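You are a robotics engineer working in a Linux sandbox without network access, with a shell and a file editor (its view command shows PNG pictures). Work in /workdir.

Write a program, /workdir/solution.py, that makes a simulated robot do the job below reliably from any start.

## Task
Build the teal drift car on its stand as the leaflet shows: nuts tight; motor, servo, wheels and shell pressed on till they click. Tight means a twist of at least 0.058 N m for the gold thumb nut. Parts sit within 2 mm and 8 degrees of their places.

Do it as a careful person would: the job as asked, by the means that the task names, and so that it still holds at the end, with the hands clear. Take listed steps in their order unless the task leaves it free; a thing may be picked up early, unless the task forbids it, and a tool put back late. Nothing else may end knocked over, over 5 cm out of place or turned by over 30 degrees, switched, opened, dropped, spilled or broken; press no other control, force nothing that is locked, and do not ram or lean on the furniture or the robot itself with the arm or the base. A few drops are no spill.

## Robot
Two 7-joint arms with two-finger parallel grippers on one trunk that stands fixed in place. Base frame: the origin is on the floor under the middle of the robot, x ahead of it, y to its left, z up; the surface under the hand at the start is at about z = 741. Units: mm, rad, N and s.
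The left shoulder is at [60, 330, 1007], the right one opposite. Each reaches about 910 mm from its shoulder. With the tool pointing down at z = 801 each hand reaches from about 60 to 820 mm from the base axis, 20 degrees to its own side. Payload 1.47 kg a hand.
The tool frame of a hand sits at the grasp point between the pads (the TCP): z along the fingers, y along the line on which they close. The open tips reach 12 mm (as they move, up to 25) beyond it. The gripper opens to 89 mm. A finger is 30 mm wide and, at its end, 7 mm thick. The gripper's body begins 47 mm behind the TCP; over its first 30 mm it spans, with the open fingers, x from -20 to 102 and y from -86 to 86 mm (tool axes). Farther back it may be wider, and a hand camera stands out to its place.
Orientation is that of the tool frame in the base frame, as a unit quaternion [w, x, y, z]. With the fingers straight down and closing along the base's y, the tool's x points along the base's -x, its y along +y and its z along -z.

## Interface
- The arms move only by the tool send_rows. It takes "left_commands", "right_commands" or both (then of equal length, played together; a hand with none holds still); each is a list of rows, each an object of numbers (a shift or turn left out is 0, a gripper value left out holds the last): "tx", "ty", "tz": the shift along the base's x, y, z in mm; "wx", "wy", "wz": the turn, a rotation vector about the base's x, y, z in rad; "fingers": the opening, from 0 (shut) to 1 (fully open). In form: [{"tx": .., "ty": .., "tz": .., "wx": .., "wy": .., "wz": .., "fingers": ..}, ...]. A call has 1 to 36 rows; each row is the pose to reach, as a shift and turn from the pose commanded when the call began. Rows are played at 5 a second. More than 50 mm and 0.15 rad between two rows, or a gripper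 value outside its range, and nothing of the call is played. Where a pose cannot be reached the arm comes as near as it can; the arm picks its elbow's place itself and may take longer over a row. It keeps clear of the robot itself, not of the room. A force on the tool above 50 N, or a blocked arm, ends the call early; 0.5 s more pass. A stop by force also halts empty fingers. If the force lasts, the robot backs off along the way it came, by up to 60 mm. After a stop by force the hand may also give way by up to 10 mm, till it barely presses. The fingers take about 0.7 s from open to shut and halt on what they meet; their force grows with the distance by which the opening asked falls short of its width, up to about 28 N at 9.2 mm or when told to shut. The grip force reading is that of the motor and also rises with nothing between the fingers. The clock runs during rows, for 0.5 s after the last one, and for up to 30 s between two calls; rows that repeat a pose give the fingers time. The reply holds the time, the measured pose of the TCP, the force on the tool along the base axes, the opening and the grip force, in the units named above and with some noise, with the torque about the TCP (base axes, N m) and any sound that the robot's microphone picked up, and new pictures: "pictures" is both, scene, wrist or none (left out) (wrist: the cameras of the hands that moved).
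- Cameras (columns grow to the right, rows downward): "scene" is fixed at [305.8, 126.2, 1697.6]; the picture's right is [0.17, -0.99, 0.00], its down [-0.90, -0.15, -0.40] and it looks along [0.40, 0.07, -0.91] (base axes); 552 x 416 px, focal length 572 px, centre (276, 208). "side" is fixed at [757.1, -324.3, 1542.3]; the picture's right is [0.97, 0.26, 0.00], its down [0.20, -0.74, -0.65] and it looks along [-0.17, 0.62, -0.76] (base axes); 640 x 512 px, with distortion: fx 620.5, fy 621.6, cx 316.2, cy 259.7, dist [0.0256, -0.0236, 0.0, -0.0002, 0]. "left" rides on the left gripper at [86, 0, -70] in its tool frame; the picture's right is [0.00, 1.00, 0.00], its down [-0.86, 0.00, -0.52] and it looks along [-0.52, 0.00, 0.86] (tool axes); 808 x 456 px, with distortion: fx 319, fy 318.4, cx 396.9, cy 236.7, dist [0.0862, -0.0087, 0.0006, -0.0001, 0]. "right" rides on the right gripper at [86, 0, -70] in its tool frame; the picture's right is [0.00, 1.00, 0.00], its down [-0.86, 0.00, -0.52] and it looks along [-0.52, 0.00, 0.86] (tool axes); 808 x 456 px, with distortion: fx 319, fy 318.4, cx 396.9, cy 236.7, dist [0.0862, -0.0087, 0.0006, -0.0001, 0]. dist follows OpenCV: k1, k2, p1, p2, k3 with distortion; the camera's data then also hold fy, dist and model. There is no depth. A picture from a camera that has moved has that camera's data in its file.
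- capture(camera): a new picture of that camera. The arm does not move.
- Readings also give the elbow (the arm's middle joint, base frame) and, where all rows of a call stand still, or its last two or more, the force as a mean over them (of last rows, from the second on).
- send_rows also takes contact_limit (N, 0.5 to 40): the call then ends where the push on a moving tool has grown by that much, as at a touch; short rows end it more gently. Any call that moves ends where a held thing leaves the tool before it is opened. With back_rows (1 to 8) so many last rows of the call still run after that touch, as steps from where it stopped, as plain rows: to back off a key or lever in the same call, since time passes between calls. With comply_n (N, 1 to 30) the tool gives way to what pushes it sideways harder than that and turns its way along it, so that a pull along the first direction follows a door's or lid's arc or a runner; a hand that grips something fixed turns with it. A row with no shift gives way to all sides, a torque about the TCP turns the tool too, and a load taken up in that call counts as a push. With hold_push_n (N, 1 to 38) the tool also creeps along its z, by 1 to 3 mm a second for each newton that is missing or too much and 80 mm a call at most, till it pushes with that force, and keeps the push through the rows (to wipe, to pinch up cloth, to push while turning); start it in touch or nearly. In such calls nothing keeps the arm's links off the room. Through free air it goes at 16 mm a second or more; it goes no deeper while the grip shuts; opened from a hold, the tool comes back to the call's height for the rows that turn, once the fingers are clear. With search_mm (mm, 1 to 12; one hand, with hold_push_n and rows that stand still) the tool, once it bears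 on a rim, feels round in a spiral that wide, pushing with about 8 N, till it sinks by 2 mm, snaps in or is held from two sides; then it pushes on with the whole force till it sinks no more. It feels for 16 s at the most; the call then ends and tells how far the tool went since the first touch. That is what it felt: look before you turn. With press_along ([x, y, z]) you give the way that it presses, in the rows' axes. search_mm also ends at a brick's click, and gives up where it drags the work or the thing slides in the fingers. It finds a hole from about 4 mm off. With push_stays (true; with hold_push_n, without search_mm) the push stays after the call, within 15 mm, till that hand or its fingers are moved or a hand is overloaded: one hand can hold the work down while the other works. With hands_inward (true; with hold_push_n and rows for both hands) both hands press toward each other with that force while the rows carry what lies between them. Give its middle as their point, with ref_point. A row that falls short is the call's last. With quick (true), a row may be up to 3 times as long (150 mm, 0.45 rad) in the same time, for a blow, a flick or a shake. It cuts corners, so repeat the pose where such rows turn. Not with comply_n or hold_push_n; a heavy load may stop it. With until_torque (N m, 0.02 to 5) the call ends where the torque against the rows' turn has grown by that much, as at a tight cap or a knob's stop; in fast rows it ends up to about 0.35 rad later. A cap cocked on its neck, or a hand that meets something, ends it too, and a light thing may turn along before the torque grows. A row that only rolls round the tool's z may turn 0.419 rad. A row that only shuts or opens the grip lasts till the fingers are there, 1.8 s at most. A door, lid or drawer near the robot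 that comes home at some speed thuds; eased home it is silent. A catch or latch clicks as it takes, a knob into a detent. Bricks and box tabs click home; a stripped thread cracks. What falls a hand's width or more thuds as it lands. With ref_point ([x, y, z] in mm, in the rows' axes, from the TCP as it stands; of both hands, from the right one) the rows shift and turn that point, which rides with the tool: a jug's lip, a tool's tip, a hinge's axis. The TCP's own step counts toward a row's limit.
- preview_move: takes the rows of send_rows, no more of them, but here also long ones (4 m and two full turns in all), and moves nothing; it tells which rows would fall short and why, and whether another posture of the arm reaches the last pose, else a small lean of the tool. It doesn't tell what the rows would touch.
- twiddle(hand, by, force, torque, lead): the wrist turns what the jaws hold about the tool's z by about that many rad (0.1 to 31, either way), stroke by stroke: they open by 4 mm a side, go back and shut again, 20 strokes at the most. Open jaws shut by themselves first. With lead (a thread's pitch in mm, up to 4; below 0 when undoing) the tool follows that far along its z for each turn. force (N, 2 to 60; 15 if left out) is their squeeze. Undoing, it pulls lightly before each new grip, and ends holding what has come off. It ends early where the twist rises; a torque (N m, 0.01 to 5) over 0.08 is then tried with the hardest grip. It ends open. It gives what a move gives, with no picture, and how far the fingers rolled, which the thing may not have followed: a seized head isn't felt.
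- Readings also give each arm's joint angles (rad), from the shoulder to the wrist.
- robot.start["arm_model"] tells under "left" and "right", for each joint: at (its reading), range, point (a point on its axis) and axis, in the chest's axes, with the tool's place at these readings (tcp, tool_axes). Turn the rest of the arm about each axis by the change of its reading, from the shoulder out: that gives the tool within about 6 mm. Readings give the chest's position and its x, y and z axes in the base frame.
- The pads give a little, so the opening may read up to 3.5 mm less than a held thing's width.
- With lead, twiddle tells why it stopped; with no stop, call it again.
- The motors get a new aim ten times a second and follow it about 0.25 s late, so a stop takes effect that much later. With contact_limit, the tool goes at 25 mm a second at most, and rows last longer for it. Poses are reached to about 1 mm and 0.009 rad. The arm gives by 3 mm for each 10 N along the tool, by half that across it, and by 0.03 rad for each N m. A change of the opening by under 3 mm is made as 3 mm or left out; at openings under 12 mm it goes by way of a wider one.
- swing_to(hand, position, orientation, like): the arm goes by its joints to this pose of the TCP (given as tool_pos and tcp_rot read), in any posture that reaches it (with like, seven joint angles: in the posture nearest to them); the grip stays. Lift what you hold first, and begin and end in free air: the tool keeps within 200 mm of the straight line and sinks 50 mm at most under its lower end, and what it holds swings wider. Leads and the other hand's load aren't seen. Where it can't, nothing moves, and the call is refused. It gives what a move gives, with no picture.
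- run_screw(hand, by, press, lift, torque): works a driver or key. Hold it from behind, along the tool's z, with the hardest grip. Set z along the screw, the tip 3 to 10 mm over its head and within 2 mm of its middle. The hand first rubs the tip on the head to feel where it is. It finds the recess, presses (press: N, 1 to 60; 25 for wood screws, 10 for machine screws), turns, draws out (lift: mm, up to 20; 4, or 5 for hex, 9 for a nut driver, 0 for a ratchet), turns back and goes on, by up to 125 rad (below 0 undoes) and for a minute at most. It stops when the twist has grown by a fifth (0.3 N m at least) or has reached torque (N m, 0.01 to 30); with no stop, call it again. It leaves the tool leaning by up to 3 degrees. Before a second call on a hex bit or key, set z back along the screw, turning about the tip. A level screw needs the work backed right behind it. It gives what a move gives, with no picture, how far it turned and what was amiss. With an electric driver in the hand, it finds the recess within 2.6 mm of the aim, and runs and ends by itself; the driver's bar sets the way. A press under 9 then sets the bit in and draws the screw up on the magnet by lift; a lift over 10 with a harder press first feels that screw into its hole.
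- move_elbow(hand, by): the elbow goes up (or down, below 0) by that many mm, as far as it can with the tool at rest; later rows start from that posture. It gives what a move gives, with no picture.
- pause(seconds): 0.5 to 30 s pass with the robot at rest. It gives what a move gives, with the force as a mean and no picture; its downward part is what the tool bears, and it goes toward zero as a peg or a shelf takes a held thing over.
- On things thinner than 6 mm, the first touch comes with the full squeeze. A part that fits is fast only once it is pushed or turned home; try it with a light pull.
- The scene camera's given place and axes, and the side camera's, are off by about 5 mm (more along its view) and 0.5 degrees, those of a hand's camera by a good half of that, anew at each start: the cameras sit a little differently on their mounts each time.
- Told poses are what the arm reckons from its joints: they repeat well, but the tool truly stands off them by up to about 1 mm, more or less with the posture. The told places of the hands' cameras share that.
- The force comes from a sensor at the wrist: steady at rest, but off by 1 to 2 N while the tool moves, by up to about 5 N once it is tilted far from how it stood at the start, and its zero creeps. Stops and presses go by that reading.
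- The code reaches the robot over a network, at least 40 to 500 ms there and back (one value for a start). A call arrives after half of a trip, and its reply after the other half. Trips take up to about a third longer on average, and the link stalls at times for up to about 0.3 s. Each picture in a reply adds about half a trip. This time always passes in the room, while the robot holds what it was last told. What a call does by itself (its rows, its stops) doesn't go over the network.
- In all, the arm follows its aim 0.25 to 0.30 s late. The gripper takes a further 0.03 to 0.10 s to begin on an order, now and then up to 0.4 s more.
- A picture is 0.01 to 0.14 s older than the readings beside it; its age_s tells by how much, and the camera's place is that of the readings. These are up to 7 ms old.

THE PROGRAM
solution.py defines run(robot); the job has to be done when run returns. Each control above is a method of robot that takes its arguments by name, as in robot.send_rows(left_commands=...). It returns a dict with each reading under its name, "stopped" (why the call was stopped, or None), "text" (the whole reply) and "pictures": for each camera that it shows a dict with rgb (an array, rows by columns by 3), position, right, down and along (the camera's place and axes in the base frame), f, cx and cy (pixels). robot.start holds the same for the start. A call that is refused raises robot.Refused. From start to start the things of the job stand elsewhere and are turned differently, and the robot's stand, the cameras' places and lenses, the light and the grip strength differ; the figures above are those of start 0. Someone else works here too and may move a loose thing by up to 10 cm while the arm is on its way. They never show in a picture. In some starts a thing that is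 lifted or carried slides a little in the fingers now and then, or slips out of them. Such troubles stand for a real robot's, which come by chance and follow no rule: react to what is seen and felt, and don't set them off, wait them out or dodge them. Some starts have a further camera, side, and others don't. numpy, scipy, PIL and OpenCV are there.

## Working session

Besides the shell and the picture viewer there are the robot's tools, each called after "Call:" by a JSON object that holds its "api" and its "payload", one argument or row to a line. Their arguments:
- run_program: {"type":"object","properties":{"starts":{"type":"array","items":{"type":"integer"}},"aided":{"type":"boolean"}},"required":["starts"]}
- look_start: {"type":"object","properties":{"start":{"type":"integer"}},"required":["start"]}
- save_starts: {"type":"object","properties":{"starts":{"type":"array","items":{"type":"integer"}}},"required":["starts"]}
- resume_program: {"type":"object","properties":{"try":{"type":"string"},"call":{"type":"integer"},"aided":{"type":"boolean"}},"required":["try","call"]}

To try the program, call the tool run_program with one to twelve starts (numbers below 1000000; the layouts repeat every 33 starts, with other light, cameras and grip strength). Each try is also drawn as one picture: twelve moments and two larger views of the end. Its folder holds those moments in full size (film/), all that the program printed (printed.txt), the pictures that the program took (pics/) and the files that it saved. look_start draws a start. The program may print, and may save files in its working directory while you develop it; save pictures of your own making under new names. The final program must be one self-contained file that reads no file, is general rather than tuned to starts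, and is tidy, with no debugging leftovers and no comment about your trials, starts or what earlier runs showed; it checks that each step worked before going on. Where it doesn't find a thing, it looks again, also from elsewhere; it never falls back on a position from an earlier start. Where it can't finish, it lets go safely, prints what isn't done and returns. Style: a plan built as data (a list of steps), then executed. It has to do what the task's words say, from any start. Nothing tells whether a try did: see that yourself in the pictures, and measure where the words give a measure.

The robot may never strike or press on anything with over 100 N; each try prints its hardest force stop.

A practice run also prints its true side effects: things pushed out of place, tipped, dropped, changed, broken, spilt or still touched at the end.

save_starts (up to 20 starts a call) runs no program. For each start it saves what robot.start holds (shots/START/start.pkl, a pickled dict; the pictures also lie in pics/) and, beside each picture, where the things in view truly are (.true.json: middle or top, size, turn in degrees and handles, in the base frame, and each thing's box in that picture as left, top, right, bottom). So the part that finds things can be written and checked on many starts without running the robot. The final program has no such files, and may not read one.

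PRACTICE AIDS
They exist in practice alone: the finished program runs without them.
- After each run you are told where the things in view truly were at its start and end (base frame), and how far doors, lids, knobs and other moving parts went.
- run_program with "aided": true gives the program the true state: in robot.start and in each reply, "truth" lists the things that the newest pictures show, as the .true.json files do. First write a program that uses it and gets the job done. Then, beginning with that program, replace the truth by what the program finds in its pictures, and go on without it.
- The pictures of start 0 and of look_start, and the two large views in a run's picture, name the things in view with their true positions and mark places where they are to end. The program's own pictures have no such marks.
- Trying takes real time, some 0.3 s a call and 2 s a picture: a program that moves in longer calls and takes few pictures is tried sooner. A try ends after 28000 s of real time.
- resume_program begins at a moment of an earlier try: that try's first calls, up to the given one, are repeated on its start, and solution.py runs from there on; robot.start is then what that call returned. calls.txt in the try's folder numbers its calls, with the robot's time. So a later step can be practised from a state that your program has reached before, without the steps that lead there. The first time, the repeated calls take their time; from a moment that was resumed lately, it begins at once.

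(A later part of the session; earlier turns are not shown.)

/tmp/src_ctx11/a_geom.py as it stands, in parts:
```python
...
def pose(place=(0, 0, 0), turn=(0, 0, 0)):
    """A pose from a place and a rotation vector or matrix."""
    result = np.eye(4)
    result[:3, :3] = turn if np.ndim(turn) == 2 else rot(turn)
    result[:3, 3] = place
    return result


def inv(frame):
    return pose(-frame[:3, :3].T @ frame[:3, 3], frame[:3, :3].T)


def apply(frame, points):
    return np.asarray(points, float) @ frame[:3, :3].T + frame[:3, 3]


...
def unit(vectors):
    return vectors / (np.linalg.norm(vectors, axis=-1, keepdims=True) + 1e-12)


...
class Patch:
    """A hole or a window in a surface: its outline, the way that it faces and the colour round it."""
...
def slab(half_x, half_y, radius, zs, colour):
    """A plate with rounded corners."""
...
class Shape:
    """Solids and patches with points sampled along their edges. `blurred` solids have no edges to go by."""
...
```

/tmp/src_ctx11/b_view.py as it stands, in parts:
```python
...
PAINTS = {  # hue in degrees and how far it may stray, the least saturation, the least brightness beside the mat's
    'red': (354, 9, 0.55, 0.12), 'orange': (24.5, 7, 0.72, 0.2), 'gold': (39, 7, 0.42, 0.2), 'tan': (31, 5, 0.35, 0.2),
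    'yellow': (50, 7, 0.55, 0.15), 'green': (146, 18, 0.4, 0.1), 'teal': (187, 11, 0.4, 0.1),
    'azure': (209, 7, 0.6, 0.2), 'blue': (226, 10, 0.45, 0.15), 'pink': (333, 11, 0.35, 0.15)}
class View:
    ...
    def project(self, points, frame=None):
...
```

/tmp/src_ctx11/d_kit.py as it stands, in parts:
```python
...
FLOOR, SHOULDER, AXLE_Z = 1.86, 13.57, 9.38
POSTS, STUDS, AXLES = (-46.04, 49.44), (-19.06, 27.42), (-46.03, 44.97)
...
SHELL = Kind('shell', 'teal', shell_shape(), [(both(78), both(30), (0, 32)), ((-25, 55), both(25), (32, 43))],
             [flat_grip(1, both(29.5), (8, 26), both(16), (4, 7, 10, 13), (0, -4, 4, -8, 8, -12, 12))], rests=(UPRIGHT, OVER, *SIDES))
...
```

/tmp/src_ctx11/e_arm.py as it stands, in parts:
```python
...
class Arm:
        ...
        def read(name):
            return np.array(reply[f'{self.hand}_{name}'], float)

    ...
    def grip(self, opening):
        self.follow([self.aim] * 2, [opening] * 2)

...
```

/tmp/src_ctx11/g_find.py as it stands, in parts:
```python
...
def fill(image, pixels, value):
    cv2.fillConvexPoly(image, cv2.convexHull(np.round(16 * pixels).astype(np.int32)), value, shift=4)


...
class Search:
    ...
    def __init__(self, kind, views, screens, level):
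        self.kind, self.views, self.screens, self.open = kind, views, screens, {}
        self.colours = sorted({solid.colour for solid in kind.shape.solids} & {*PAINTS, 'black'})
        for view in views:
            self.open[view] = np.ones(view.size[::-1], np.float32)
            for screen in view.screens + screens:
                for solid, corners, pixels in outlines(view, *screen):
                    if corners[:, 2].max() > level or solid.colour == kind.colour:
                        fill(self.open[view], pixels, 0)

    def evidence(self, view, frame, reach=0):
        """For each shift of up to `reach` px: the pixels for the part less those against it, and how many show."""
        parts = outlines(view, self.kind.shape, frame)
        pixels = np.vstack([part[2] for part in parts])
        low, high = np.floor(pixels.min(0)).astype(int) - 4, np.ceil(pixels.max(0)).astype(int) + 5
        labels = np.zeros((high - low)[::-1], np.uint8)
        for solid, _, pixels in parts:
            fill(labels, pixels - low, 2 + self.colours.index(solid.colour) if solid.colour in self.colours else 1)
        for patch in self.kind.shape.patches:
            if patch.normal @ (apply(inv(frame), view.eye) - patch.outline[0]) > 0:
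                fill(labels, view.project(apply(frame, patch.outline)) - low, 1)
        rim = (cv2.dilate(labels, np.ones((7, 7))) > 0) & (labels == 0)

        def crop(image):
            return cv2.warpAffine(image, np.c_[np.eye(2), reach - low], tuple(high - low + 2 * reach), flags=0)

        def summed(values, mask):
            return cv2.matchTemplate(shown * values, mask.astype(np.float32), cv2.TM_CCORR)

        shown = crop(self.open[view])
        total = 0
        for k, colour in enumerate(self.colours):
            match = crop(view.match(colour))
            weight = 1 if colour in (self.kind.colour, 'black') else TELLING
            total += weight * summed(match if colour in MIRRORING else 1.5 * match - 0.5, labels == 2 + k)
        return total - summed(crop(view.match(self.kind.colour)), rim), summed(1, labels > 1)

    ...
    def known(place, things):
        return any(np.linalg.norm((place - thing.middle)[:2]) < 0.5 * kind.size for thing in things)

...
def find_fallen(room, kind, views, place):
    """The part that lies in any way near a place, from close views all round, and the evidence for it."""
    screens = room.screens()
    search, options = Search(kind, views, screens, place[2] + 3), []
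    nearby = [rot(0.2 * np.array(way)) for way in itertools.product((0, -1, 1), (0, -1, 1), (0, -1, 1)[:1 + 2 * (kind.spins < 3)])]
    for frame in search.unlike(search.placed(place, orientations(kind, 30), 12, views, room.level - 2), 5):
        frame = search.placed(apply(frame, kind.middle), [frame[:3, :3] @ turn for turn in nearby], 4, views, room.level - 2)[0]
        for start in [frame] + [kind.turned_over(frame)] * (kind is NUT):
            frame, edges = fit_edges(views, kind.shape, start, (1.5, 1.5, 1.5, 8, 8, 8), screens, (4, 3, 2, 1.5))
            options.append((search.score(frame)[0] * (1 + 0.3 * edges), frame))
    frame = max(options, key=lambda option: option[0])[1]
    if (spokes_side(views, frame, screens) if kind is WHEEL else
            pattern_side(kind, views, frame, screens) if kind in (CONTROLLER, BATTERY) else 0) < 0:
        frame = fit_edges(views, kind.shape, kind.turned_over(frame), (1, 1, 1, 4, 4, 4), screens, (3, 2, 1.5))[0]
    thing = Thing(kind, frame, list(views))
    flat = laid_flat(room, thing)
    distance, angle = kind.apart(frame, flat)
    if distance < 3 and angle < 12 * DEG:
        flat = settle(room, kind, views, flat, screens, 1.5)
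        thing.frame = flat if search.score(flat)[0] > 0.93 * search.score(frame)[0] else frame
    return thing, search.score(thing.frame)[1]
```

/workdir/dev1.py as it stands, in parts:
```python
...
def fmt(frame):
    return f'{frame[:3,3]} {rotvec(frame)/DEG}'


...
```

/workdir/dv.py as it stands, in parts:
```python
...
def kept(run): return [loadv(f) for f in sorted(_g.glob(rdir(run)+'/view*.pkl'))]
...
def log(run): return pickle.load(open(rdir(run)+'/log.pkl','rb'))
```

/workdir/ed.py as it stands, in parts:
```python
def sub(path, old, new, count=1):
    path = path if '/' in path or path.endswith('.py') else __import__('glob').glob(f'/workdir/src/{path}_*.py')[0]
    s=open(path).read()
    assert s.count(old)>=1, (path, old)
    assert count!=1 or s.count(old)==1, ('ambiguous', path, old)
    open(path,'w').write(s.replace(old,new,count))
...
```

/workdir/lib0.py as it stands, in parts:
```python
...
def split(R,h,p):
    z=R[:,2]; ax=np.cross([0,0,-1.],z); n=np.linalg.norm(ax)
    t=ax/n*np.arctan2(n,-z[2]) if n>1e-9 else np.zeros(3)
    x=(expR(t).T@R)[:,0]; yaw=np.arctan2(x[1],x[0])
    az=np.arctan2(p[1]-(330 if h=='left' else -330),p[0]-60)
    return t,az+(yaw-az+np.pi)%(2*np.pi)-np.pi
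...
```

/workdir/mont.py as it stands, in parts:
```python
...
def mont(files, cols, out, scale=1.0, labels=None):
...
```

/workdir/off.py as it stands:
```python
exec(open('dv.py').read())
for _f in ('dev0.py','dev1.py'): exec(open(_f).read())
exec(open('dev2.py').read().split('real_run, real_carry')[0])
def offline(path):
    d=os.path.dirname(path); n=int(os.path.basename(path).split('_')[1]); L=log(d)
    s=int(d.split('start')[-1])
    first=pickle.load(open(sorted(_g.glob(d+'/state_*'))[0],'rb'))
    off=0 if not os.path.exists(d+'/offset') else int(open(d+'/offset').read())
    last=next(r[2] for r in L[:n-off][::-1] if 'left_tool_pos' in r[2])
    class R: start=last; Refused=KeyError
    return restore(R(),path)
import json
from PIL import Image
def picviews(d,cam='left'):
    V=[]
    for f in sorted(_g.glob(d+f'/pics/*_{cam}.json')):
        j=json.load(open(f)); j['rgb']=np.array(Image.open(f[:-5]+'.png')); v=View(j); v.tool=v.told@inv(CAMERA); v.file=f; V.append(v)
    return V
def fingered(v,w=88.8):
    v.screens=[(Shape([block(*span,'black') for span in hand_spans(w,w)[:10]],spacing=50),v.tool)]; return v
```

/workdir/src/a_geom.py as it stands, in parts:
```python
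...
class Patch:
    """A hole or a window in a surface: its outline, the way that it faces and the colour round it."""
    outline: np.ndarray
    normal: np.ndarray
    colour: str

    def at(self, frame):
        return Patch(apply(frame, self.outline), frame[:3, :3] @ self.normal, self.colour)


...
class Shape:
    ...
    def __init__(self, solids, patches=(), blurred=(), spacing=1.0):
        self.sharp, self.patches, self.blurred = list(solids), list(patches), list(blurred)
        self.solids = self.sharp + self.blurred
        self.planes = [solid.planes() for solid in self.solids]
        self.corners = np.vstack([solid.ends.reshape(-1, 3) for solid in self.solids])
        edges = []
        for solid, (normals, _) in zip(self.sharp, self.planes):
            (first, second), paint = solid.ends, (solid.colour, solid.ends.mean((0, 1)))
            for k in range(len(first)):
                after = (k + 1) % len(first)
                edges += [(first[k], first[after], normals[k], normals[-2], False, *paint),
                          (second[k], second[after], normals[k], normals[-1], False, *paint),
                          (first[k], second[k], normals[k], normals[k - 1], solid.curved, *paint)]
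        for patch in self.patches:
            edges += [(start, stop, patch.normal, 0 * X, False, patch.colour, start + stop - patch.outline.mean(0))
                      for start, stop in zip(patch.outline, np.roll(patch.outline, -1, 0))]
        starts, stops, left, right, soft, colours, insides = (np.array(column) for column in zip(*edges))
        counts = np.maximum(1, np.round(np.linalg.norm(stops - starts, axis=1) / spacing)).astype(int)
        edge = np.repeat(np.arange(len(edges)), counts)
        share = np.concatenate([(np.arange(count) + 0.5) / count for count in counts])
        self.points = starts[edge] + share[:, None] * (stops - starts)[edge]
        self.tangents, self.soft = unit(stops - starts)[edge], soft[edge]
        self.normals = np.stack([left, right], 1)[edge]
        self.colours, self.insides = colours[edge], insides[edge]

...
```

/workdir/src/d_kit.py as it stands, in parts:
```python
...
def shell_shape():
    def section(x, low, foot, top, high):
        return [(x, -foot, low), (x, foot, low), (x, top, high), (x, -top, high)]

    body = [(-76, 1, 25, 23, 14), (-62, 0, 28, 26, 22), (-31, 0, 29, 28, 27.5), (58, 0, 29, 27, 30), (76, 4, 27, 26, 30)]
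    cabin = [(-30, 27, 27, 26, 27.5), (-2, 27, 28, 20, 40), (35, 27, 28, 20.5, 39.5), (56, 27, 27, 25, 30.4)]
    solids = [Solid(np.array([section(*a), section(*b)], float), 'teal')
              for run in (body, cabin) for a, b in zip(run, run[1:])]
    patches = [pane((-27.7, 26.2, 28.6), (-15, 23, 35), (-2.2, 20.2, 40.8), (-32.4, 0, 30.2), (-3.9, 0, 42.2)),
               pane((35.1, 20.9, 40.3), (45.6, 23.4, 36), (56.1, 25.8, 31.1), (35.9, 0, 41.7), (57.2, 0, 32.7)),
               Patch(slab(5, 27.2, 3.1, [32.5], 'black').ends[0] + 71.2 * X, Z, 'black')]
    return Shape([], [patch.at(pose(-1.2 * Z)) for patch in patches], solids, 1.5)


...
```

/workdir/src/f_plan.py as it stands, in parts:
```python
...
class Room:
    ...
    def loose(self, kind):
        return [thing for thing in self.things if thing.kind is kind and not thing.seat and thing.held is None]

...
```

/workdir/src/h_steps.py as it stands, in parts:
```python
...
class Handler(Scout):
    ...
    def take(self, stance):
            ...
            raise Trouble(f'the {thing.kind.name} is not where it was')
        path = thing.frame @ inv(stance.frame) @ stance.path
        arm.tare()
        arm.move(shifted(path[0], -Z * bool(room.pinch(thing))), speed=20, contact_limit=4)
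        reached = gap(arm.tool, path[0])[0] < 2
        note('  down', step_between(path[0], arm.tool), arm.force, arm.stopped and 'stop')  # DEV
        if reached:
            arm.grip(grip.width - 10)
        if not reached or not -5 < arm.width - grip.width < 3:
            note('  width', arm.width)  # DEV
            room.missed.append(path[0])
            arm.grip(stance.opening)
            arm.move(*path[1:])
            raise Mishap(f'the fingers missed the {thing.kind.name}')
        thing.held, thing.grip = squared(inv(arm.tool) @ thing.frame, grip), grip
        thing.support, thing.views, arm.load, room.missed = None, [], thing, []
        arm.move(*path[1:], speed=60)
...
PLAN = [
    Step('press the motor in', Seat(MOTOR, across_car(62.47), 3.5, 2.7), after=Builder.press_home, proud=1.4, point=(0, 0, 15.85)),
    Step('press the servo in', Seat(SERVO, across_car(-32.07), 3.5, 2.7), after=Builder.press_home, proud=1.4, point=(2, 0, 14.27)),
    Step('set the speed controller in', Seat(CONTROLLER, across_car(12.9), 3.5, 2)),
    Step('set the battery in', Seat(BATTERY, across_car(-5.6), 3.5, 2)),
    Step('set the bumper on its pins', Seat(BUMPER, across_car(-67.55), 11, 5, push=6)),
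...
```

View /workdir/v/m.png

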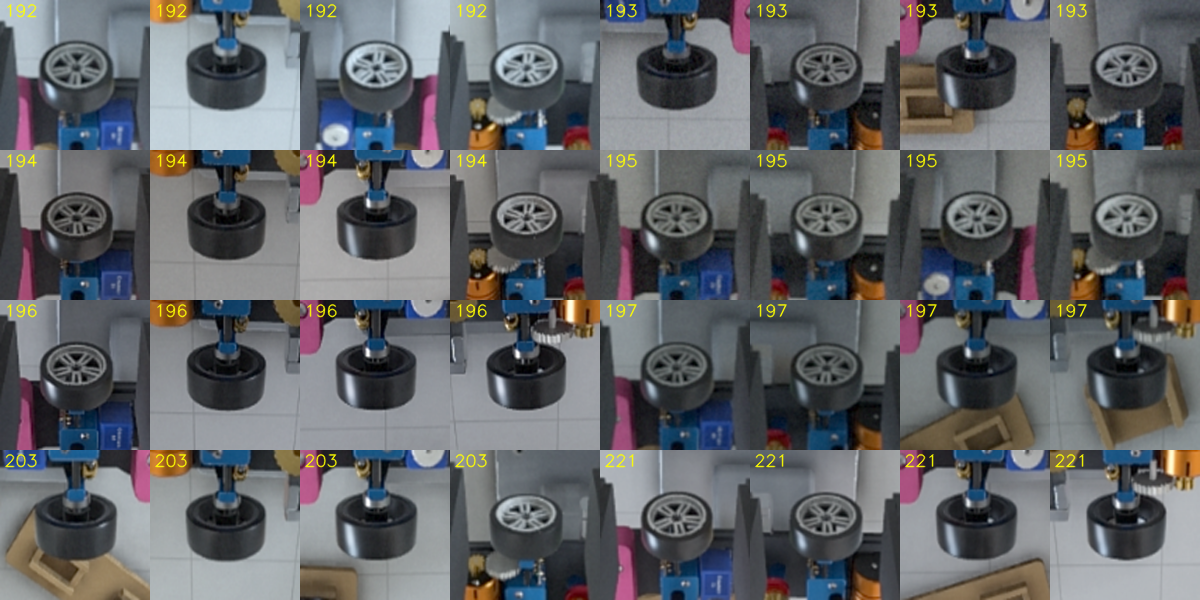

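```bash
cd /workdir && for d in runs/029_* runs/030_* runs/032_* runs/035_*; do echo "$d: $(cat $d/printed.txt | cut -c1-90 | uniq -c | tr -s ' ' | tr '\n' ';' | cut -c1-420)"; done; cat inj.py | head -70; cat dev0.py
```

```text
runs/029_start100: 
runs/029_start104: 
runs/029_start107: 
runs/029_start111: 
runs/029_start114: 
runs/029_start115:  1 press the servo in: the servo is not where it was;
runs/029_start117: 
runs/029_start118:  1 press the servo in: the servo cannot be taken where it lies;
runs/029_start119: 
runs/029_start120: 
runs/029_start121: 
runs/029_start124:  1 press the servo in: the part slipped out of the fingers;
runs/030_start133:  1 press the motor in: the part slipped out of the fingers; 2 press the motor in: the motor cannot be taken where it lies; 1 set the speed controller in: the part slipped out of the fingers;
runs/030_start137:  2 press the rear left wheel on: the part slipped out of the fingers;
runs/030_start140: 
runs/030_start144: 
runs/030_start147:  1 set the speed controller in: the speed controller is not where it was;
runs/030_start151:  1 press the servo in: the servo cannot be taken where it lies; 1 tighten the rear nut: the part slipped out of the fingers;
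runs/032_start181: 
runs/032_start183: 
runs/032_start185:  2 press the front right wheel on: the wheel does not click;
runs/032_start186:  3 press the shell on: the hand met something;
runs/032_start187:  1 tighten the rear nut: the nut is not where it was;
runs/032_start190:  1 press the shell on: the part slipped out of the fingers; 7 press the shell on: no shell is in sight; 1 not done: press the shell on;
runs/032_start191: 
runs/035_start192: 
runs/035_start193:  1 press the motor in: the motor cannot be taken where it lies;
runs/035_start194:  1 press the servo in: the servo is not where it was; 1 set the battery in: the part slipped out of the fingers;
runs/035_start195:  1 press the motor in: the motor is not where it was;
runs/035_start196:  1 press the motor in: the motor is not where it was;
runs/035_start197: 
runs/035_start203: 
runs/035_start221: 


PLANS = {35: (8, 9, 10, 11), 36: (8, 9, 10, 11), 37: (8, 9, 10, 11), 43: (8, 9, 10, 11), 44: (8, 9, 10, 11), 57: (8, 9, 10, 11),
         38: (0, 1, 2), 41: (3, 4, 5), 45: (5, 6, 7), 48: (5, 6, 12), 49: (0, 1, 2), 51: (3, 4, 5)}
real_insert = Handler.insert


def dropping_insert(self, seat):
    k, arm, room, thing = self.robot.step, self.left, self.room, self.left.load
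    if k in dropping_insert.left:
        dropping_insert.left.remove(k)
        rng = np.random.default_rng(start_number() * 20 + k)
        mode = rng.choice(['lift', 'way', 'seat'], p=[0.4, 0.3, 0.3])
        options = seat_stances(arm, room, thing, seat, inv(thing.held)[None], np.zeros(1), thing.grip.width, least=-1)
        if options and mode != 'lift':
            stops = route(arm, room, options[0].path[-1], options[0].joints)
            if mode == 'way':
                f, q = stops[len(stops) // 2]
                for stop in stops[:len(stops) // 2]: arm.swing(*stop)
                q = arm.joints + rng.uniform(0.3, 0.8) * (q - arm.joints)
                arm.swing(arm.model.forward(q[None])[0][0], q)
            else:
                self.travel(arm, options[0].path[-1], options[0].joints)
        elif mode == 'lift':
            arm.move(shifted(arm.aim, rng.uniform(-25, 0) * Z + np.r_[rng.uniform(-3, 3, 2), 0]))
        place = arm.aim @ pose(Z * 22)
        goal = place @ pose(turn=Y * rng.uniform(-0.5, 0.5)) @ inv(place) @ arm.aim
        if room.obstacles().clearance(hand_spans(10, 70), goal[None])[0] > 3 and room.obstacles().clearance(seat.kind.spans, (goal @ thing.held)[None])[0] > 3 and np.isfinite(arm_costs(arm, room, goal[None], goal[None])[0][0]):
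            arm.move(goal)
        note('INJECTED DROP', seat.kind.name, mode, (arm.tool @ thing.held)[:3, 3])
        self.let_go(arm, 8)
        raise Mishap('injected drop')
    return real_insert(self, seat)


real_stock = Scout.take_stock


def kept_stock(self, views=None):
    real_stock(self, views); route.job = self
    checkpoint(self, f'stock{getattr(keep, "n", 0)}')


def experiment(robot):
    steps = PLANS[start_number()]
    dropping_insert.left = list(steps)
    Handler.insert, Scout.take_stock = dropping_insert, kept_stock
    PLAN[6].after = PLAN[7].after = None
    job = Builder(robot)
    for k in steps:
        if not job.carry_out(PLAN[k], 6):
            note('FAILED', PLAN[k].text); print('FAILED', PLAN[k].text)
            job.withdraw()
    job.withdraw()


# ---- development layer
import pickle, time, os, sys, traceback
np.set_printoptions(precision=2, suppress=True, linewidth=220)


CAP = 3600


class Spy:
    step = 0

    def __init__(self, robot):
        self.real, self.log, self.count, self.truth = robot, [], 0, robot.start.get('truth')
        self.start, self.Refused = robot.start, robot.Refused
        self.time, self.last = robot.start['time_s'], robot.start; self.t0 = self.time

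    def __getattr__(self, name):
        def call(**kw):
            if self.time - self.t0 > CAP: raise SystemError('time cap')
            reply = getattr(self.real, name)(**kw)
            self.count += 1
            self.log.append((name, kw, {k: v for k, v in reply.items() if k != 'pictures'}))
            if reply.get('truth'):
                self.truth = reply['truth']
            if 'left_tool_pos' in reply:
                self.last, self.time = reply, reply['time_s']
            if reply.get('heard'): note('   HEARD', reply['heard'])
            return reply
        return call

    def save(self):
        pickle.dump(self.log, open('log.pkl', 'wb'))
```

```bash
cd /workdir && cat > t_l.py <<'EOF'
exec(open('off.py').read())
L=log('/workdir/runs/032_start190')
for k in range(520,527):
    n,kw,r=L[k]; print(k+1,n,r.get('time_s'),r.get('left_tool_pos'),r.get('left_gripper_width'),r.get('left_grip_force'),r.get('stopped'),r.get('heard'))
print('heights of loads carried')
import collections
H=collections.defaultdict(list)
for d in sorted(_g.glob('/workdir/runs/03[025]_*')):
    L=log(d); steps=[(int(f.split('_')[-2]),int(f.split('step')[-1][:-4])) for f in sorted(_g.glob(d+'/state_*_step*'))]
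    top=collections.defaultdict(float)
    for k,(n,kw,r) in enumerate(L):
        st=max([s for c,s in steps if c<=k],default=0)
        if n=='swing_to' and r[kw['hand']+'_grip_force']>15 and r[kw['hand']+'_gripper_width']>5: top[st]=max(top[st],r[kw['hand']+'_tool_pos'][2]-742)
    for st,z in top.items(): H[PLAN[st].seat.kind.name].append(round(z))
for k,z in H.items(): print(k,sorted(z))
EOF
python t_l.py
```

```text
521 capture None None None None None None
522 send_rows 1160.1 [472.8, -32.5, 772.0] 71.6 0.2 None None
523 send_rows 1162.0 [472.9, -32.5, 772.7] 55.4 24.9 None None
524 send_rows 1164.3 [473.6, -34.3, 816.9] 55.1 24.4 None None
525 swing_to 1166.0 [474.5, -34.7, 873.8] 49.0 0.1 stopped (left hand): the held thing left the tool; the commanded pose is now the measured one None
526 send_rows 1167.7 [474.4, -34.7, 873.5] 88.9 0.0 None None
527 swing_to 1170.9 [527.2, 365.6, 912.3] 88.9 0.0 None None
heights of loads carried
motor [131, 133, 136, 138, 140, 140, 140, 140, 141, 141, 141, 141, 142, 142, 142, 142, 142, 142, 143, 194, 195]
servo [136, 139, 140, 140, 140, 140, 140, 140, 140, 140, 141, 141, 141, 141, 141, 141, 141, 142, 144, 155, 156]
speed controller [124, 130, 130, 131, 132, 135, 138, 140, 140, 140, 140, 141, 141, 141, 142, 142, 142, 156, 156, 250, 250]
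battery [138, 138, 138, 138, 139, 139, 139, 139, 139, 139, 139, 140, 140, 140, 140, 140, 140, 140, 154, 154, 154]
bumper [128, 128, 143, 143, 143, 144, 144, 144, 144, 144, 144, 144, 144, 144, 144, 144, 145, 148, 192, 193, 252]
top deck [128, 129, 130, 130, 131, 132, 132, 132, 132, 132, 132, 132, 132, 133, 133, 133, 133, 133, 134, 134, 137]
nut [130, 130, 130, 131, 131, 131, 131, 131, 131, 131, 131, 132, 132, 132, 132, 132, 132, 132, 132, 132, 132, 132, 133, 133, 133, 133, 133, 133, 133, 133, 134, 134, 134, 134, 135, 135, 135, 135, 135, 136, 194, 196]
wheel [118, 118, 118, 118, 118, 118, 118, 118, 119, 119, 119, 119, 119, 119, 119, 119, 119, 119, 119, 120, 120, 120, 120, 120, 120, 120, 120, 120, 120, 120, 120, 120, 120, 120, 120, 120, 120, 120, 120, 120, 120, 121, 121, 121, 121, 121, 121, 121, 121, 121, 121, 121, 121, 121, 121, 121, 121, 122, 122, 122, 122, 122, 122, 123, 124, 144, 144, 144, 144, 145, 145, 146, 146, 146, 146, 146, 147, 159, 159, 160, 160, 161, 162, 191]
shell [87, 125, 126, 126, 126, 127, 127, 129, 129, 129, 130, 130, 130, 131, 132, 134, 136, 148, 153, 167, 167]
```

```bash
cd /workdir && for d in runs/03[025]_*; do sed -n '/== press the shell/,$p' $d/notes.txt | grep -E "take shell|held|felt" | cut -c1-110 | sed "s/^\[[0-9]* [0-9]*s\]//" | head -7 | sed "s|^|${d##*start} |"; done | grep -v felt
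```

```text
133   take shell left at [ 641.14 -110.54  762.43] cost 1.1 axis 1 off -0 depth 10.0 tilt 9 open +12
133    held [-0.33 -0.05  0.88] [ 0.    2.27 -0.02] 0.67 58.80
133    held [-0.13 -0.24 -1.17] [ 0.04  0.72 -0.38] 0.64 61.50
137   take shell left at [798.04 -64.75 762.17] cost 3.8 axis 1 off 0 depth 4.0 tilt 30 open +12
137    held [0.56 0.14 0.4 ] [0.02 0.47 0.37] 0.60 56.50
137    held [0.46 0.17 0.02] [0.05 0.66 0.4 ] 0.67 61.50
140   take shell left at [ 622.02 -196.34  760.7 ] cost 1.6 axis 1 off 0 depth 10.0 tilt 20 open +12
140    held [-0.03  0.28  1.18] [-0.02  0.96  0.36] 0.60 55.90
140    held [0.03 0.13 0.01] [-0.27  0.94  0.15] 0.68 61.60
144   take shell left at [678.49 -98.36 761.69] cost 1.8 axis 1 off -0 depth 10.0 tilt 9 open +12
144    held [-0.26  0.42 -0.39] [0.17 1.96 0.02] 0.67 55.70
144    held [-0.01  0.03 -1.03] [-0.03  0.16  0.14] 0.72 61.20
147   take shell left at [ 603.15 -167.57  763.18] cost 1.3 axis 1 off -0 depth 10.0 tilt 4 open +12
147    held [ 0.11 -0.69 -0.46] [-0.58 -0.36  1.26] 0.58 59.20
147    held [ 0.19 -1.34 -0.92] [-0.91 -0.12  1.25] 0.59 62.00
151   take shell left at [ 670.59 -122.76  762.09] cost 1.6 axis 1 off 0 depth 10.0 tilt 20 open +12
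151    held [-0.    0.43  1.3 ] [ 0.04 -3.34  0.31] 0.60 55.70
151    held [-0.06  0.15  0.16] [ 0.19 -3.58 -0.12] 0.68 61.10
181   take shell left at [426.57 119.37 761.44] cost 0.1 axis 1 off -0 depth 10.0 tilt 1 open +12
181    held [ 0.    0.02 -0.73] [ 0.08 -0.38 -0.17] 0.49 56.00
181    held [-0.01  0.22 -1.38] [ 0.14 -0.23 -0.09] 0.57 61.20
183   take shell left at [581.49 -82.96 762.64] cost 0.0 axis 1 off -0 depth 13.0 tilt 0 open +12
183    held [-0.06  0.13 -0.14] [-0.03 -0.18  0.01] 0.47 55.50
183    held [ 0.15  0.41 -1.9 ] [ 0.15 -0.21 -0.07] 0.54 61.60
185   take shell left at [519.27 129.81 761.7 ] cost 0.0 axis 1 off -0 depth 13.0 tilt 0 open +12
185    held [-0.2  -0.09  0.33] [ 0.13  0.57 -0.09] 0.49 56.10
185    held [-0.16  0.27 -0.77] [ 0.18  0.73 -0.32] 0.57 61.20
186   take shell left at [547.51 159.52 761.59] cost 0.6 axis 1 off -0 depth 13.0 tilt 0 open +12
186   take shell left at [545.79 157.84 761.65] cost 0.6 axis 1 off -0 depth 13.0 tilt 0 open +12
186   take shell left at [544.31 156.06 761.6 ] cost 0.6 axis 1 off -0 depth 13.0 tilt 0 open +12
186   take shell left at [543.03 154.5  761.54] cost 0.6 axis 1 off -0 depth 13.0 tilt 0 open +12
186    held [ 0.03 -0.03 -0.97] [ 0.03  0.14 -0.18] -0.04 56.00
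186    held [ 0.    0.14 -1.72] [ 0.04  0.29 -0.15] -0.04 61.20
187   take shell left at [ 620.78 -128.97  761.87] cost 0.7 axis 1 off -0 depth 10.0 tilt 10 open +12
187    held [ 0.27 -0.17 -0.09] [-0.07  0.03  0.09] 0.58 56.40
187    held [ 0.24  0.26 -0.85] [-0.05 -0.03  0.08] 0.66 61.10
190   take shell right at [779.12 -44.43 762.58] cost 3.3 axis 1 off -0 depth 7.0 tilt 20 open +12
190    held [-0.12 -2.02 -1.51] [-0.49  0.02 -0.53] 0.67 55.40
190   take shell left at [475.04 -33.92 760.33] cost 0.1 axis 1 off -0 depth 10.0 tilt 0 open +12
191   take shell left at [ 663.83 -139.86  762.6 ] cost 1.6 axis 1 off 0 depth 10.0 tilt 20 open +12
191    held [ 0.04  0.85 -0.04] [-0.06  0.29 -0.06] 0.63 56.70
191    held [ 0.08  0.21 -0.9 ] [-0.18  0.39  0.08] 0.68 61.10
192   take shell left at [ 683.56 -111.87  761.51] cost 2.5 axis 1 off 0 depth 7.0 tilt 20 open +12
192    held [0.74 0.52 0.24] [ 0.22  0.26 -0.81] 0.58 55.90
192    held [ 0.71  0.4  -1.23] [ 0.56 -0.26 -1.13] 0.67 61.60
193   take shell left at [604.2  -65.54 762.86] cost 0.0 axis 1 off -0 depth 13.0 tilt 0 open +12
193    held [-0.16  0.02 -0.52] [-0.11  0.33 -0.07] 0.54 61.20
193    held [-0.15 -0.01 -0.98] [-0.1   0.09  0.03] 0.52 61.50
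194   take shell right at [ 783.48 -162.48  762.66] cost 2.0 axis 1 off -0 depth 10.0 tilt 10 open +12
194    held [-0.24  0.4   0.89] [-0.12  1.84  0.5 ] 0.68 55.40
194   take shell left at [ 430.   -134.33  760.83] cost 0.3 axis 1 off -0 depth 10.0 tilt 0 open +12
194    held [-0.13  0.14 -0.42] [ 0.04  0.26 -0.01] 0.52 55.40
194    held [-0.07  0.38 -1.32] [0.17 0.48 0.09] 0.60 61.10
195   take shell left at [459.38  59.22 761.81] cost 0.1 axis 1 off -0 depth 10.0 tilt 2 open +12
195    held [-0.02 -0.03  0.1 ] [-0.03 -0.25  0.12] 0.47 56.50
195    held [-0.11  0.19 -0.65] [ 0.06 -0.26  0.22] 0.54 61.20
196   take shell left at [574.49 -58.45 762.01] cost 0.4 axis 1 off -0 depth 13.0 tilt 0 open +12
196    held [ 0.11  0.06 -0.69] [ 0.18 -1.02 -0.28] 0.51 55.40
196    held [ 0.19  0.32 -1.79] [ 0.18 -0.74 -0.28] 0.58 61.70
197   take shell left at [443.98 -18.38 760.05] cost 0.1 axis 1 off -0 depth 10.0 tilt 1 open +12
197    held [-0.04 -0.06 -0.23] [-0.11 -0.34 -0.19] 0.54 55.50
197    held [-0.08 -0.28 -1.09] [-0.08 -0.3  -0.18] 0.62 61.20
203   take shell left at [798.49 -64.18 761.26] cost 3.9 axis 1 off 0 depth 4.0 tilt 30 open +12
203    held [1.04 0.4  0.1 ] [0.   0.5  0.18] 0.60 55.50
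203    held [ 1.05  0.29 -1.14] [ 0.38  0.29 -0.09] 0.67 61.50
221   take shell left at [ 565.77 -124.79  761.87] cost 0.0 axis 1 off -0 depth 13.0 tilt 0 open +12
221    held [0.06 0.27 2.47] [ 0.02 -0.26 -0.06] 0.55 61.10
221    held [0.05 0.21 2.47] [ 0.11 -0.25  0.02] 0.55 61.40
```

```bash
cd /workdir && cat > t_l.py <<'EOF'
exec(open('off.py').read())
for d in ('035_start197','035_start193','035_start221','035_start194'):
    L=log('/workdir/runs/'+d); k0=int(_g.glob(f'/workdir/runs/{d}/state_*_step12.pkl')[0].split('_')[-2]); print(d)
    for k in range(k0,len(L)):
        n,kw,r=L[k]
        for h in ('left','right'):
            if 'time_s' in r and r.get(h+'_grip_force',0)>5 and r[h+'_gripper_width']>20: print(' ',k+1,h,n,r.get('time_s'),r.get(h+'_tool_pos'),r.get(h+'_gripper_width'),r.get(h+'_grip_force'),r.get(h+'_wrist_force'),r.get('heard'))
EOF
python t_l.py | cut -c1-130
```

```text
035_start197
  494 left send_rows 1079.4 [444.0, -19.0, 769.5] 55.5 24.6 [-0.1, 1.1, 3.3] None
  495 left send_rows 1081.3 [443.2, -19.0, 813.2] 55.5 24.2 [0.4, 0.8, 0.2] None
  496 left swing_to 1082.5 [443.1, -18.9, 868.5] 55.5 24.6 [0.5, 0.4, 0.2] None
  497 left swing_to 1083.7 [500.7, 4.1, 870.2] 55.5 23.8 [0.4, 0.8, 0.2] None
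  498 left swing_to 1085.0 [556.4, 36.1, 871.7] 55.5 23.7 [0.0, 0.2, 0.3] None
  499 left swing_to 1086.2 [607.8, 76.7, 871.9] 55.5 23.9 [0.3, 0.4, 0.2] None
  500 left swing_to 1087.5 [653.2, 125.8, 869.3] 55.5 24.7 [0.2, 0.3, -0.2] None
  502 left send_rows 1089.7 [653.4, 124.8, 847.2] 61.2 26.8 [0.3, 0.7, -0.1] None
  504 left send_rows 1091.5 [653.2, 124.9, 846.1] 61.5 26.4 [0.0, 0.8, 0.0] None
  505 left send_rows 1094.5 [653.8, 125.2, 831.6] 61.5 26.6 [0.0, 0.7, 0.2] None
  506 left send_rows 1095.9 [653.9, 125.3, 831.2] 61.5 26.7 [0.2, 1.3, 5.4] None
  507 left send_rows 1097.0 [653.7, 125.4, 831.1] 61.5 27.1 [-0.5, 0.5, 7.8] None
  508 left send_rows 1098.4 [653.7, 125.5, 830.6] 61.5 26.9 [-0.5, 1.1, 10.7] None
  509 left send_rows 1099.7 [653.6, 125.5, 829.9] 61.5 26.9 [1.2, 0.7, 14.8] snap
  510 left send_rows 1101.6 [653.8, 125.9, 830.4] 61.5 26.8 [2.1, -0.5, 0.6] None
  511 left send_rows 1103.5 [654.6, 125.4, 830.4] 61.5 27.0 [-0.2, 1.0, -1.2] None
035_start193
  595 left send_rows 1183.8 [603.9, -65.2, 768.4] 55.7 24.8 [-0.9, 0.9, 3.6] None
  596 left send_rows 1185.6 [603.7, -65.3, 812.8] 55.7 24.5 [-0.6, -0.2, 0.6] None
  597 left swing_to 1186.6 [603.8, -65.1, 867.3] 55.7 24.6 [-0.5, -0.1, 0.5] None
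  598 left swing_to 1187.6 [628.6, -1.9, 866.9] 55.7 25.0 [-0.6, -0.1, 1.1] None
  599 left swing_to 1188.6 [645.0, 60.8, 866.4] 55.7 24.8 [-0.6, -0.2, 0.8] None
  600 left swing_to 1190.2 [653.6, 125.3, 865.6] 61.2 28.2 [0.1, 0.2, 1.0] None
  602 left send_rows 1191.9 [654.3, 125.7, 843.2] 61.5 27.6 [-0.4, -0.3, 0.9] None
  604 left send_rows 1193.4 [654.2, 125.6, 842.9] 61.5 27.8 [-0.3, 0.1, 0.9] None
  605 left send_rows 1196.2 [654.0, 125.3, 827.9] 61.5 27.7 [-0.6, 0.1, 0.8] None
  606 left send_rows 1197.3 [654.2, 125.1, 827.5] 61.5 27.6 [-1.0, 0.3, 5.8] None
  607 left send_rows 1198.3 [654.2, 125.0, 827.4] 61.5 27.4 [0.1, 0.5, 9.1] None
  608 left send_rows 1199.5 [653.9, 124.9, 827.3] 61.5 27.6 [-0.2, 0.0, 11.8] None
  609 left send_rows 1200.7 [654.1, 125.1, 826.3] 61.5 27.3 [0.0, 0.3, 15.5] snap
  610 left send_rows 1202.5 [654.0, 125.3, 826.4] 61.5 28.1 [1.4, -1.3, 2.8] None
  611 left send_rows 1204.2 [654.3, 124.9, 827.8] 61.5 28.0 [-1.7, 1.3, 0.2] None
035_start221
  562 left send_rows 1127.1 [565.9, -124.4, 768.4] 57.0 17.7 [-0.8, 0.4, 2.9] None
  563 left send_rows 1129.1 [565.5, -123.9, 812.0] 57.0 16.9 [-0.7, 0.2, -0.1] None
  564 left swing_to 1130.1 [565.3, -123.6, 866.8] 57.0 17.5 [-0.2, -0.3, -0.2] None
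  565 left swing_to 1131.4 [598.3, -65.8, 867.7] 56.3 17.4 [-0.7, -0.3, -0.2] None
  566 left swing_to 1132.7 [624.0, -4.3, 867.9] 56.3 17.0 [-0.5, 0.1, 0.1] None
  567 left swing_to 1133.9 [642.8, 59.5, 867.2] 56.3 16.9 [-0.7, 0.2, -0.2] None
  568 left swing_to 1135.7 [653.3, 125.6, 866.2] 61.1 27.6 [-0.9, 0.0, -0.1] None
  570 left send_rows 1137.6 [653.1, 125.5, 845.9] 61.4 27.6 [-0.8, 0.2, -0.1] None
  572 left send_rows 1139.0 [653.3, 125.5, 846.2] 61.4 27.9 [-0.7, 0.3, -0.1] None
  573 left send_rows 1142.0 [653.4, 125.1, 831.5] 61.4 28.1 [-0.7, 0.2, 0.4] None
  574 left send_rows 1143.2 [653.4, 125.0, 831.3] 61.4 27.9 [-1.0, 0.8, 5.2] None
  575 left send_rows 1144.2 [653.5, 125.1, 831.3] 61.4 27.6 [-1.2, 0.1, 7.5] None
  576 left send_rows 1145.4 [653.4, 125.1, 831.1] 61.4 27.8 [-0.9, 0.0, 10.8] None
  577 left send_rows 1146.6 [653.1, 124.9, 830.4] 61.4 27.5 [-1.1, 0.4, 15.4] snap
  578 left send_rows 1148.4 [652.7, 125.0, 830.4] 61.4 27.6 [-0.4, -0.2, 0.5] None
  579 left send_rows 1149.3 [652.7, 125.0, 830.4] 61.4 28.0 [-0.4, -0.2, 0.1] None
035_start194
  546 right send_rows 1226.2 [781.1, -162.0, 770.2] 55.4 24.9 [0.0, -0.3, 0.3] None
  547 right send_rows 1228.3 [777.1, -160.3, 814.9] 55.4 24.8 [-0.1, -0.5, -0.5] None
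  548 right swing_to 1229.6 [739.0, -140.3, 825.4] 55.4 24.9 [0.2, 0.0, -0.2] None
  549 right swing_to 1230.9 [691.0, -125.2, 831.6] 55.4 25.3 [0.1, -0.6, -0.1] None
  550 right swing_to 1232.2 [633.9, -116.1, 834.0] 55.4 25.5 [0.1, -0.6, -0.5] None
  551 right swing_to 1233.6 [570.4, -112.8, 833.0] 55.4 25.4 [-0.1, -0.8, -0.2] None
  552 right swing_to 1234.9 [498.6, -118.6, 826.0] 55.4 24.6 [-0.1, -0.6, -0.4] None
  553 right swing_to 1236.2 [423.8, -132.1, 813.1] 55.4 25.1 [-0.1, -0.7, -0.4] None
  555 right send_rows 1239.3 [428.1, -133.8, 777.6] 55.4 25.2 [-0.1, -0.3, -0.2] None
  556 right send_rows 1241.4 [428.3, -133.7, 768.8] 55.4 25.6 [0.1, -0.5, 0.5] None
  566 left send_rows 1261.8 [431.2, -134.3, 768.5] 55.4 25.4 [-0.3, -0.6, 1.1] None
  567 left send_rows 1263.8 [431.1, -134.1, 813.6] 55.4 24.7 [-0.4, -0.6, 0.4] None
  568 left swing_to 1265.1 [431.1, -134.2, 868.8] 55.4 24.7 [-0.4, -0.3, 0.2] None
  569 left swing_to 1266.8 [485.6, -94.5, 869.1] 55.4 24.9 [-0.4, -0.4, 0.2] None
  570 left swing_to 1268.5 [536.9, -47.8, 868.7] 55.4 24.9 [-0.3, -0.3, 0.2] None
  571 left swing_to 1270.2 [581.7, 5.3, 869.1] 55.4 24.9 [-0.3, -0.5, 0.2] None
  572 left swing_to 1271.9 [621.1, 63.0, 868.5] 55.4 25.2 [-0.7, -0.1, 0.2] None
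  573 left swing_to 1273.6 [653.1, 125.7, 868.4] 55.4 25.1 [-0.7, -0.4, 0.7] None
  575 left send_rows 1275.9 [653.2, 125.8, 846.7] 61.1 27.9 [-0.4, -0.3, 0.4] None
  577 left send_rows 1277.8 [652.2, 126.8, 845.5] 61.7 27.9 [-0.1, -0.4, 0.5] None
  578 left send_rows 1281.2 [652.6, 126.6, 830.2] 61.7 27.8 [-0.1, -0.6, 1.5] None
  579 left send_rows 1282.6 [652.7, 126.4, 830.1] 61.7 28.2 [-0.4, 0.2, 4.9] None
  580 left send_rows 1284.0 [652.6, 126.5, 830.0] 61.7 28.0 [0.2, -0.9, 7.9] None
  581 left send_rows 1285.4 [652.7, 126.6, 829.9] 61.7 27.8 [-0.1, -0.4, 11.3] None
  582 left send_rows 1286.9 [652.8, 126.5, 828.8] 61.7 27.9 [1.6, -1.0, 14.7] snap
  583 left send_rows 1288.9 [653.0, 126.5, 828.9] 61.7 27.8 [1.9, -0.1, 2.5] None
  584 left send_rows 1290.1 [653.0, 126.6, 829.0] 61.7 28.0 [-1.2, -2.2, -0.4] None
```

```bash
cd /workdir && cat > t_r.py <<'EOF'
exec(open('off.py').read())
V=[v for v in kept('/workdir/runs/032_start190') if v.tag=='round'][:8]
print([v.file[-7:-4] for v in V])
mont([gam(v.rgb[:,130:680,::-1],0.7) for v in V],4,'v/m.png',labels=[v.file[-7:-4] for v in V])
EOF
python t_r.py
```

```text
['089', '090', '091', '092', '093', '094', '095', '096']
```

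View /workdir/v/m.png

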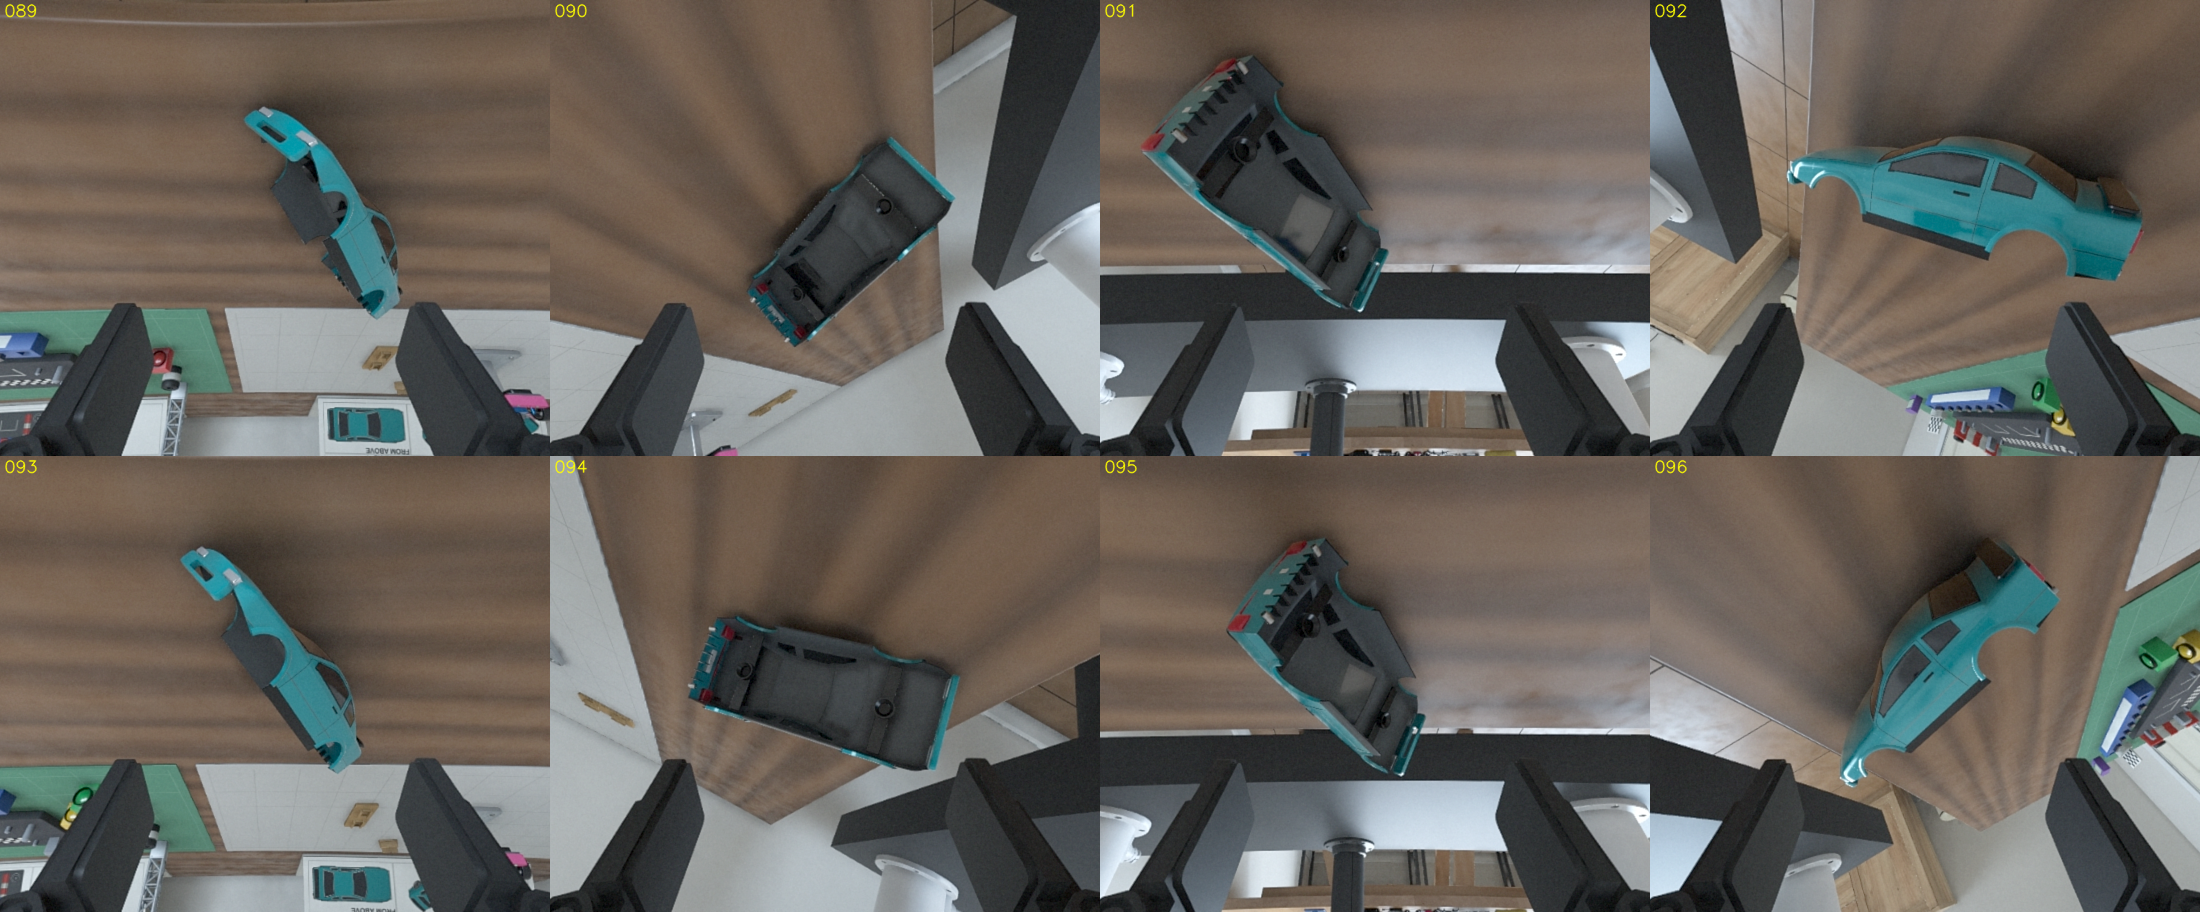

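```bash
cd /workdir && cat > p3.py <<'EOF'
from ed import *
sub('a', '''    """A hole or a window in a surface: its outline, the way that it faces and the colour round it."""
    outline: np.ndarray
    normal: np.ndarray
    colour: str

    def at(self, frame):
        return Patch(apply(frame, self.outline), frame[:3, :3] @ self.normal, self.colour)
''', '''    """A hole or a window in a surface: its outline, the way that it faces, the colour round it (none where its
    edge is nothing to go by) and the colour in it, if that is known."""
    outline: np.ndarray
    normal: np.ndarray
    colour: str = None
    within: str = None

    def at(self, frame):
        return replace(self, outline=apply(frame, self.outline), normal=frame[:3, :3] @ self.normal)
''')
sub('a', "zip(patch.outline, np.roll(patch.outline, -1, 0))]", "zip(patch.outline, np.roll(patch.outline, -1, 0)) if patch.colour]")
sub('d', """    return Shape([], [patch.at(pose(-1.2 * Z)) for patch in patches], solids, 1.5)
""", """    patches = [patch.at(pose(-1.2 * Z)) for patch in patches]
    arch = 15.5 * np.array([(np.cos(angle), 0, np.sin(angle)) for angle in np.linspace(-0.3, np.pi + 0.3, 9)])
    for s in (-1, 1):
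        patches += [Patch(arch + (x + 2.1, s * 29, AXLE_Z - 4), s * Y) for x in AXLES]
        patches += [Patch(np.array([(-22, 27, 27.5), (0, 21.5, 37.5), (30, 22, 37), (42, 27, 28.5)]) * (1, s, 1), unit(s * Y + 0.6 * Z))]
    patches.append(Patch(slab(73, 27.5, 8, [1], 'black').ends[0], -Z, within='black'))
    return Shape([], patches, solids, 1.5)
""")
sub('g', """        self.colours = sorted({solid.colour for solid in kind.shape.solids} & {*PAINTS, 'black'})
""", """        colours = {solid.colour for solid in kind.shape.solids} | {patch.within for patch in kind.shape.patches}
        self.labels = {colour: 2 + k for k, colour in enumerate(sorted(colours & {*PAINTS, 'black'}))}
""")
sub('g', "2 + self.colours.index(solid.colour) if solid.colour in self.colours else 1)", "self.labels.get(solid.colour, 1))")
sub('g', "fill(labels, view.project(apply(frame, patch.outline)) - low, 1)", "fill(labels, view.project(apply(frame, patch.outline)) - low, self.labels.get(patch.within, 1))")
sub('g', "for k, colour in enumerate(self.colours):", "for colour, label in self.labels.items():")
sub('g', "labels == 2 + k)", "labels == label)")
sub('h', "if not reached or not -5 < arm.width - grip.width < 3:", "if not reached or not -4.7 - grip.width / 35 < arm.width - grip.width < 3:")
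EOF
python p3.py; cat > t_r.py <<'EOF'
exec(open('off.py').read())
def ov(v,at):
    im=gam(v.rgb[:,:,::-1],0.7).copy()
    for solid in SHELL.shape.solids:
        px=v.project(apply(at,solid.ends.reshape(-1,3)))
        cv2.polylines(im,[cv2.convexHull(px.astype(np.int32))],True,(0,0,255),1)
    for p in SHELL.shape.patches:
        if p.normal@(apply(inv(at),v.eye)-p.outline[0])>0: cv2.polylines(im,[v.project(apply(at,p.outline)).astype(np.int32)],True,(0,255,255),1)
    return im[:,130:680]
if __name__=='__main__':
    job,_=offline('/workdir/runs/032_start190/state_0489_step12.pkl'); room=job.room; room.things.remove(room.loose(SHELL)[0])
    K=kept('/workdir/runs/032_start190')
    V=[fingered(v) for v in K if v.tag=='round'][:4]
    S=[fingered(v) for v in K if v.tag=='survey']; print([v.file[-7:-4] for v in S][:30])
    t0=time.time(); th,sh=find_fallen(room,SHELL,V,V[0].place); print(V[0].place,fmt(th.frame),th.middle,th.frame[2,:3],sh,time.time()-t0)
    mont([ov(v,th.frame) for v in V],4,'v/m.png')
EOF
sed -i 's/search.placed(place, orientations(kind, 30), 12, views/search.placed(place, orientations(kind, 30), max(12, 0.3 * kind.size), views/' src/g_find.py; python t_r.py
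```

```text
['001', '002', '003', '004', '005', '006', '083', '084', '085', '086', '087', '088', '097', '098', '099', '100', '101', '102', '103', '104', '105', '106', '107', '108', '109', '110', '111', '112', '113', '114']
[362.08 -64.24 760.29] [376.24 -37.71 778.49] [-115.7   -30.32    9.91] [369.48 -21.64 768.69] [ 0.1  -0.87 -0.49] 0.5741833859696989 53.25557851791382
```

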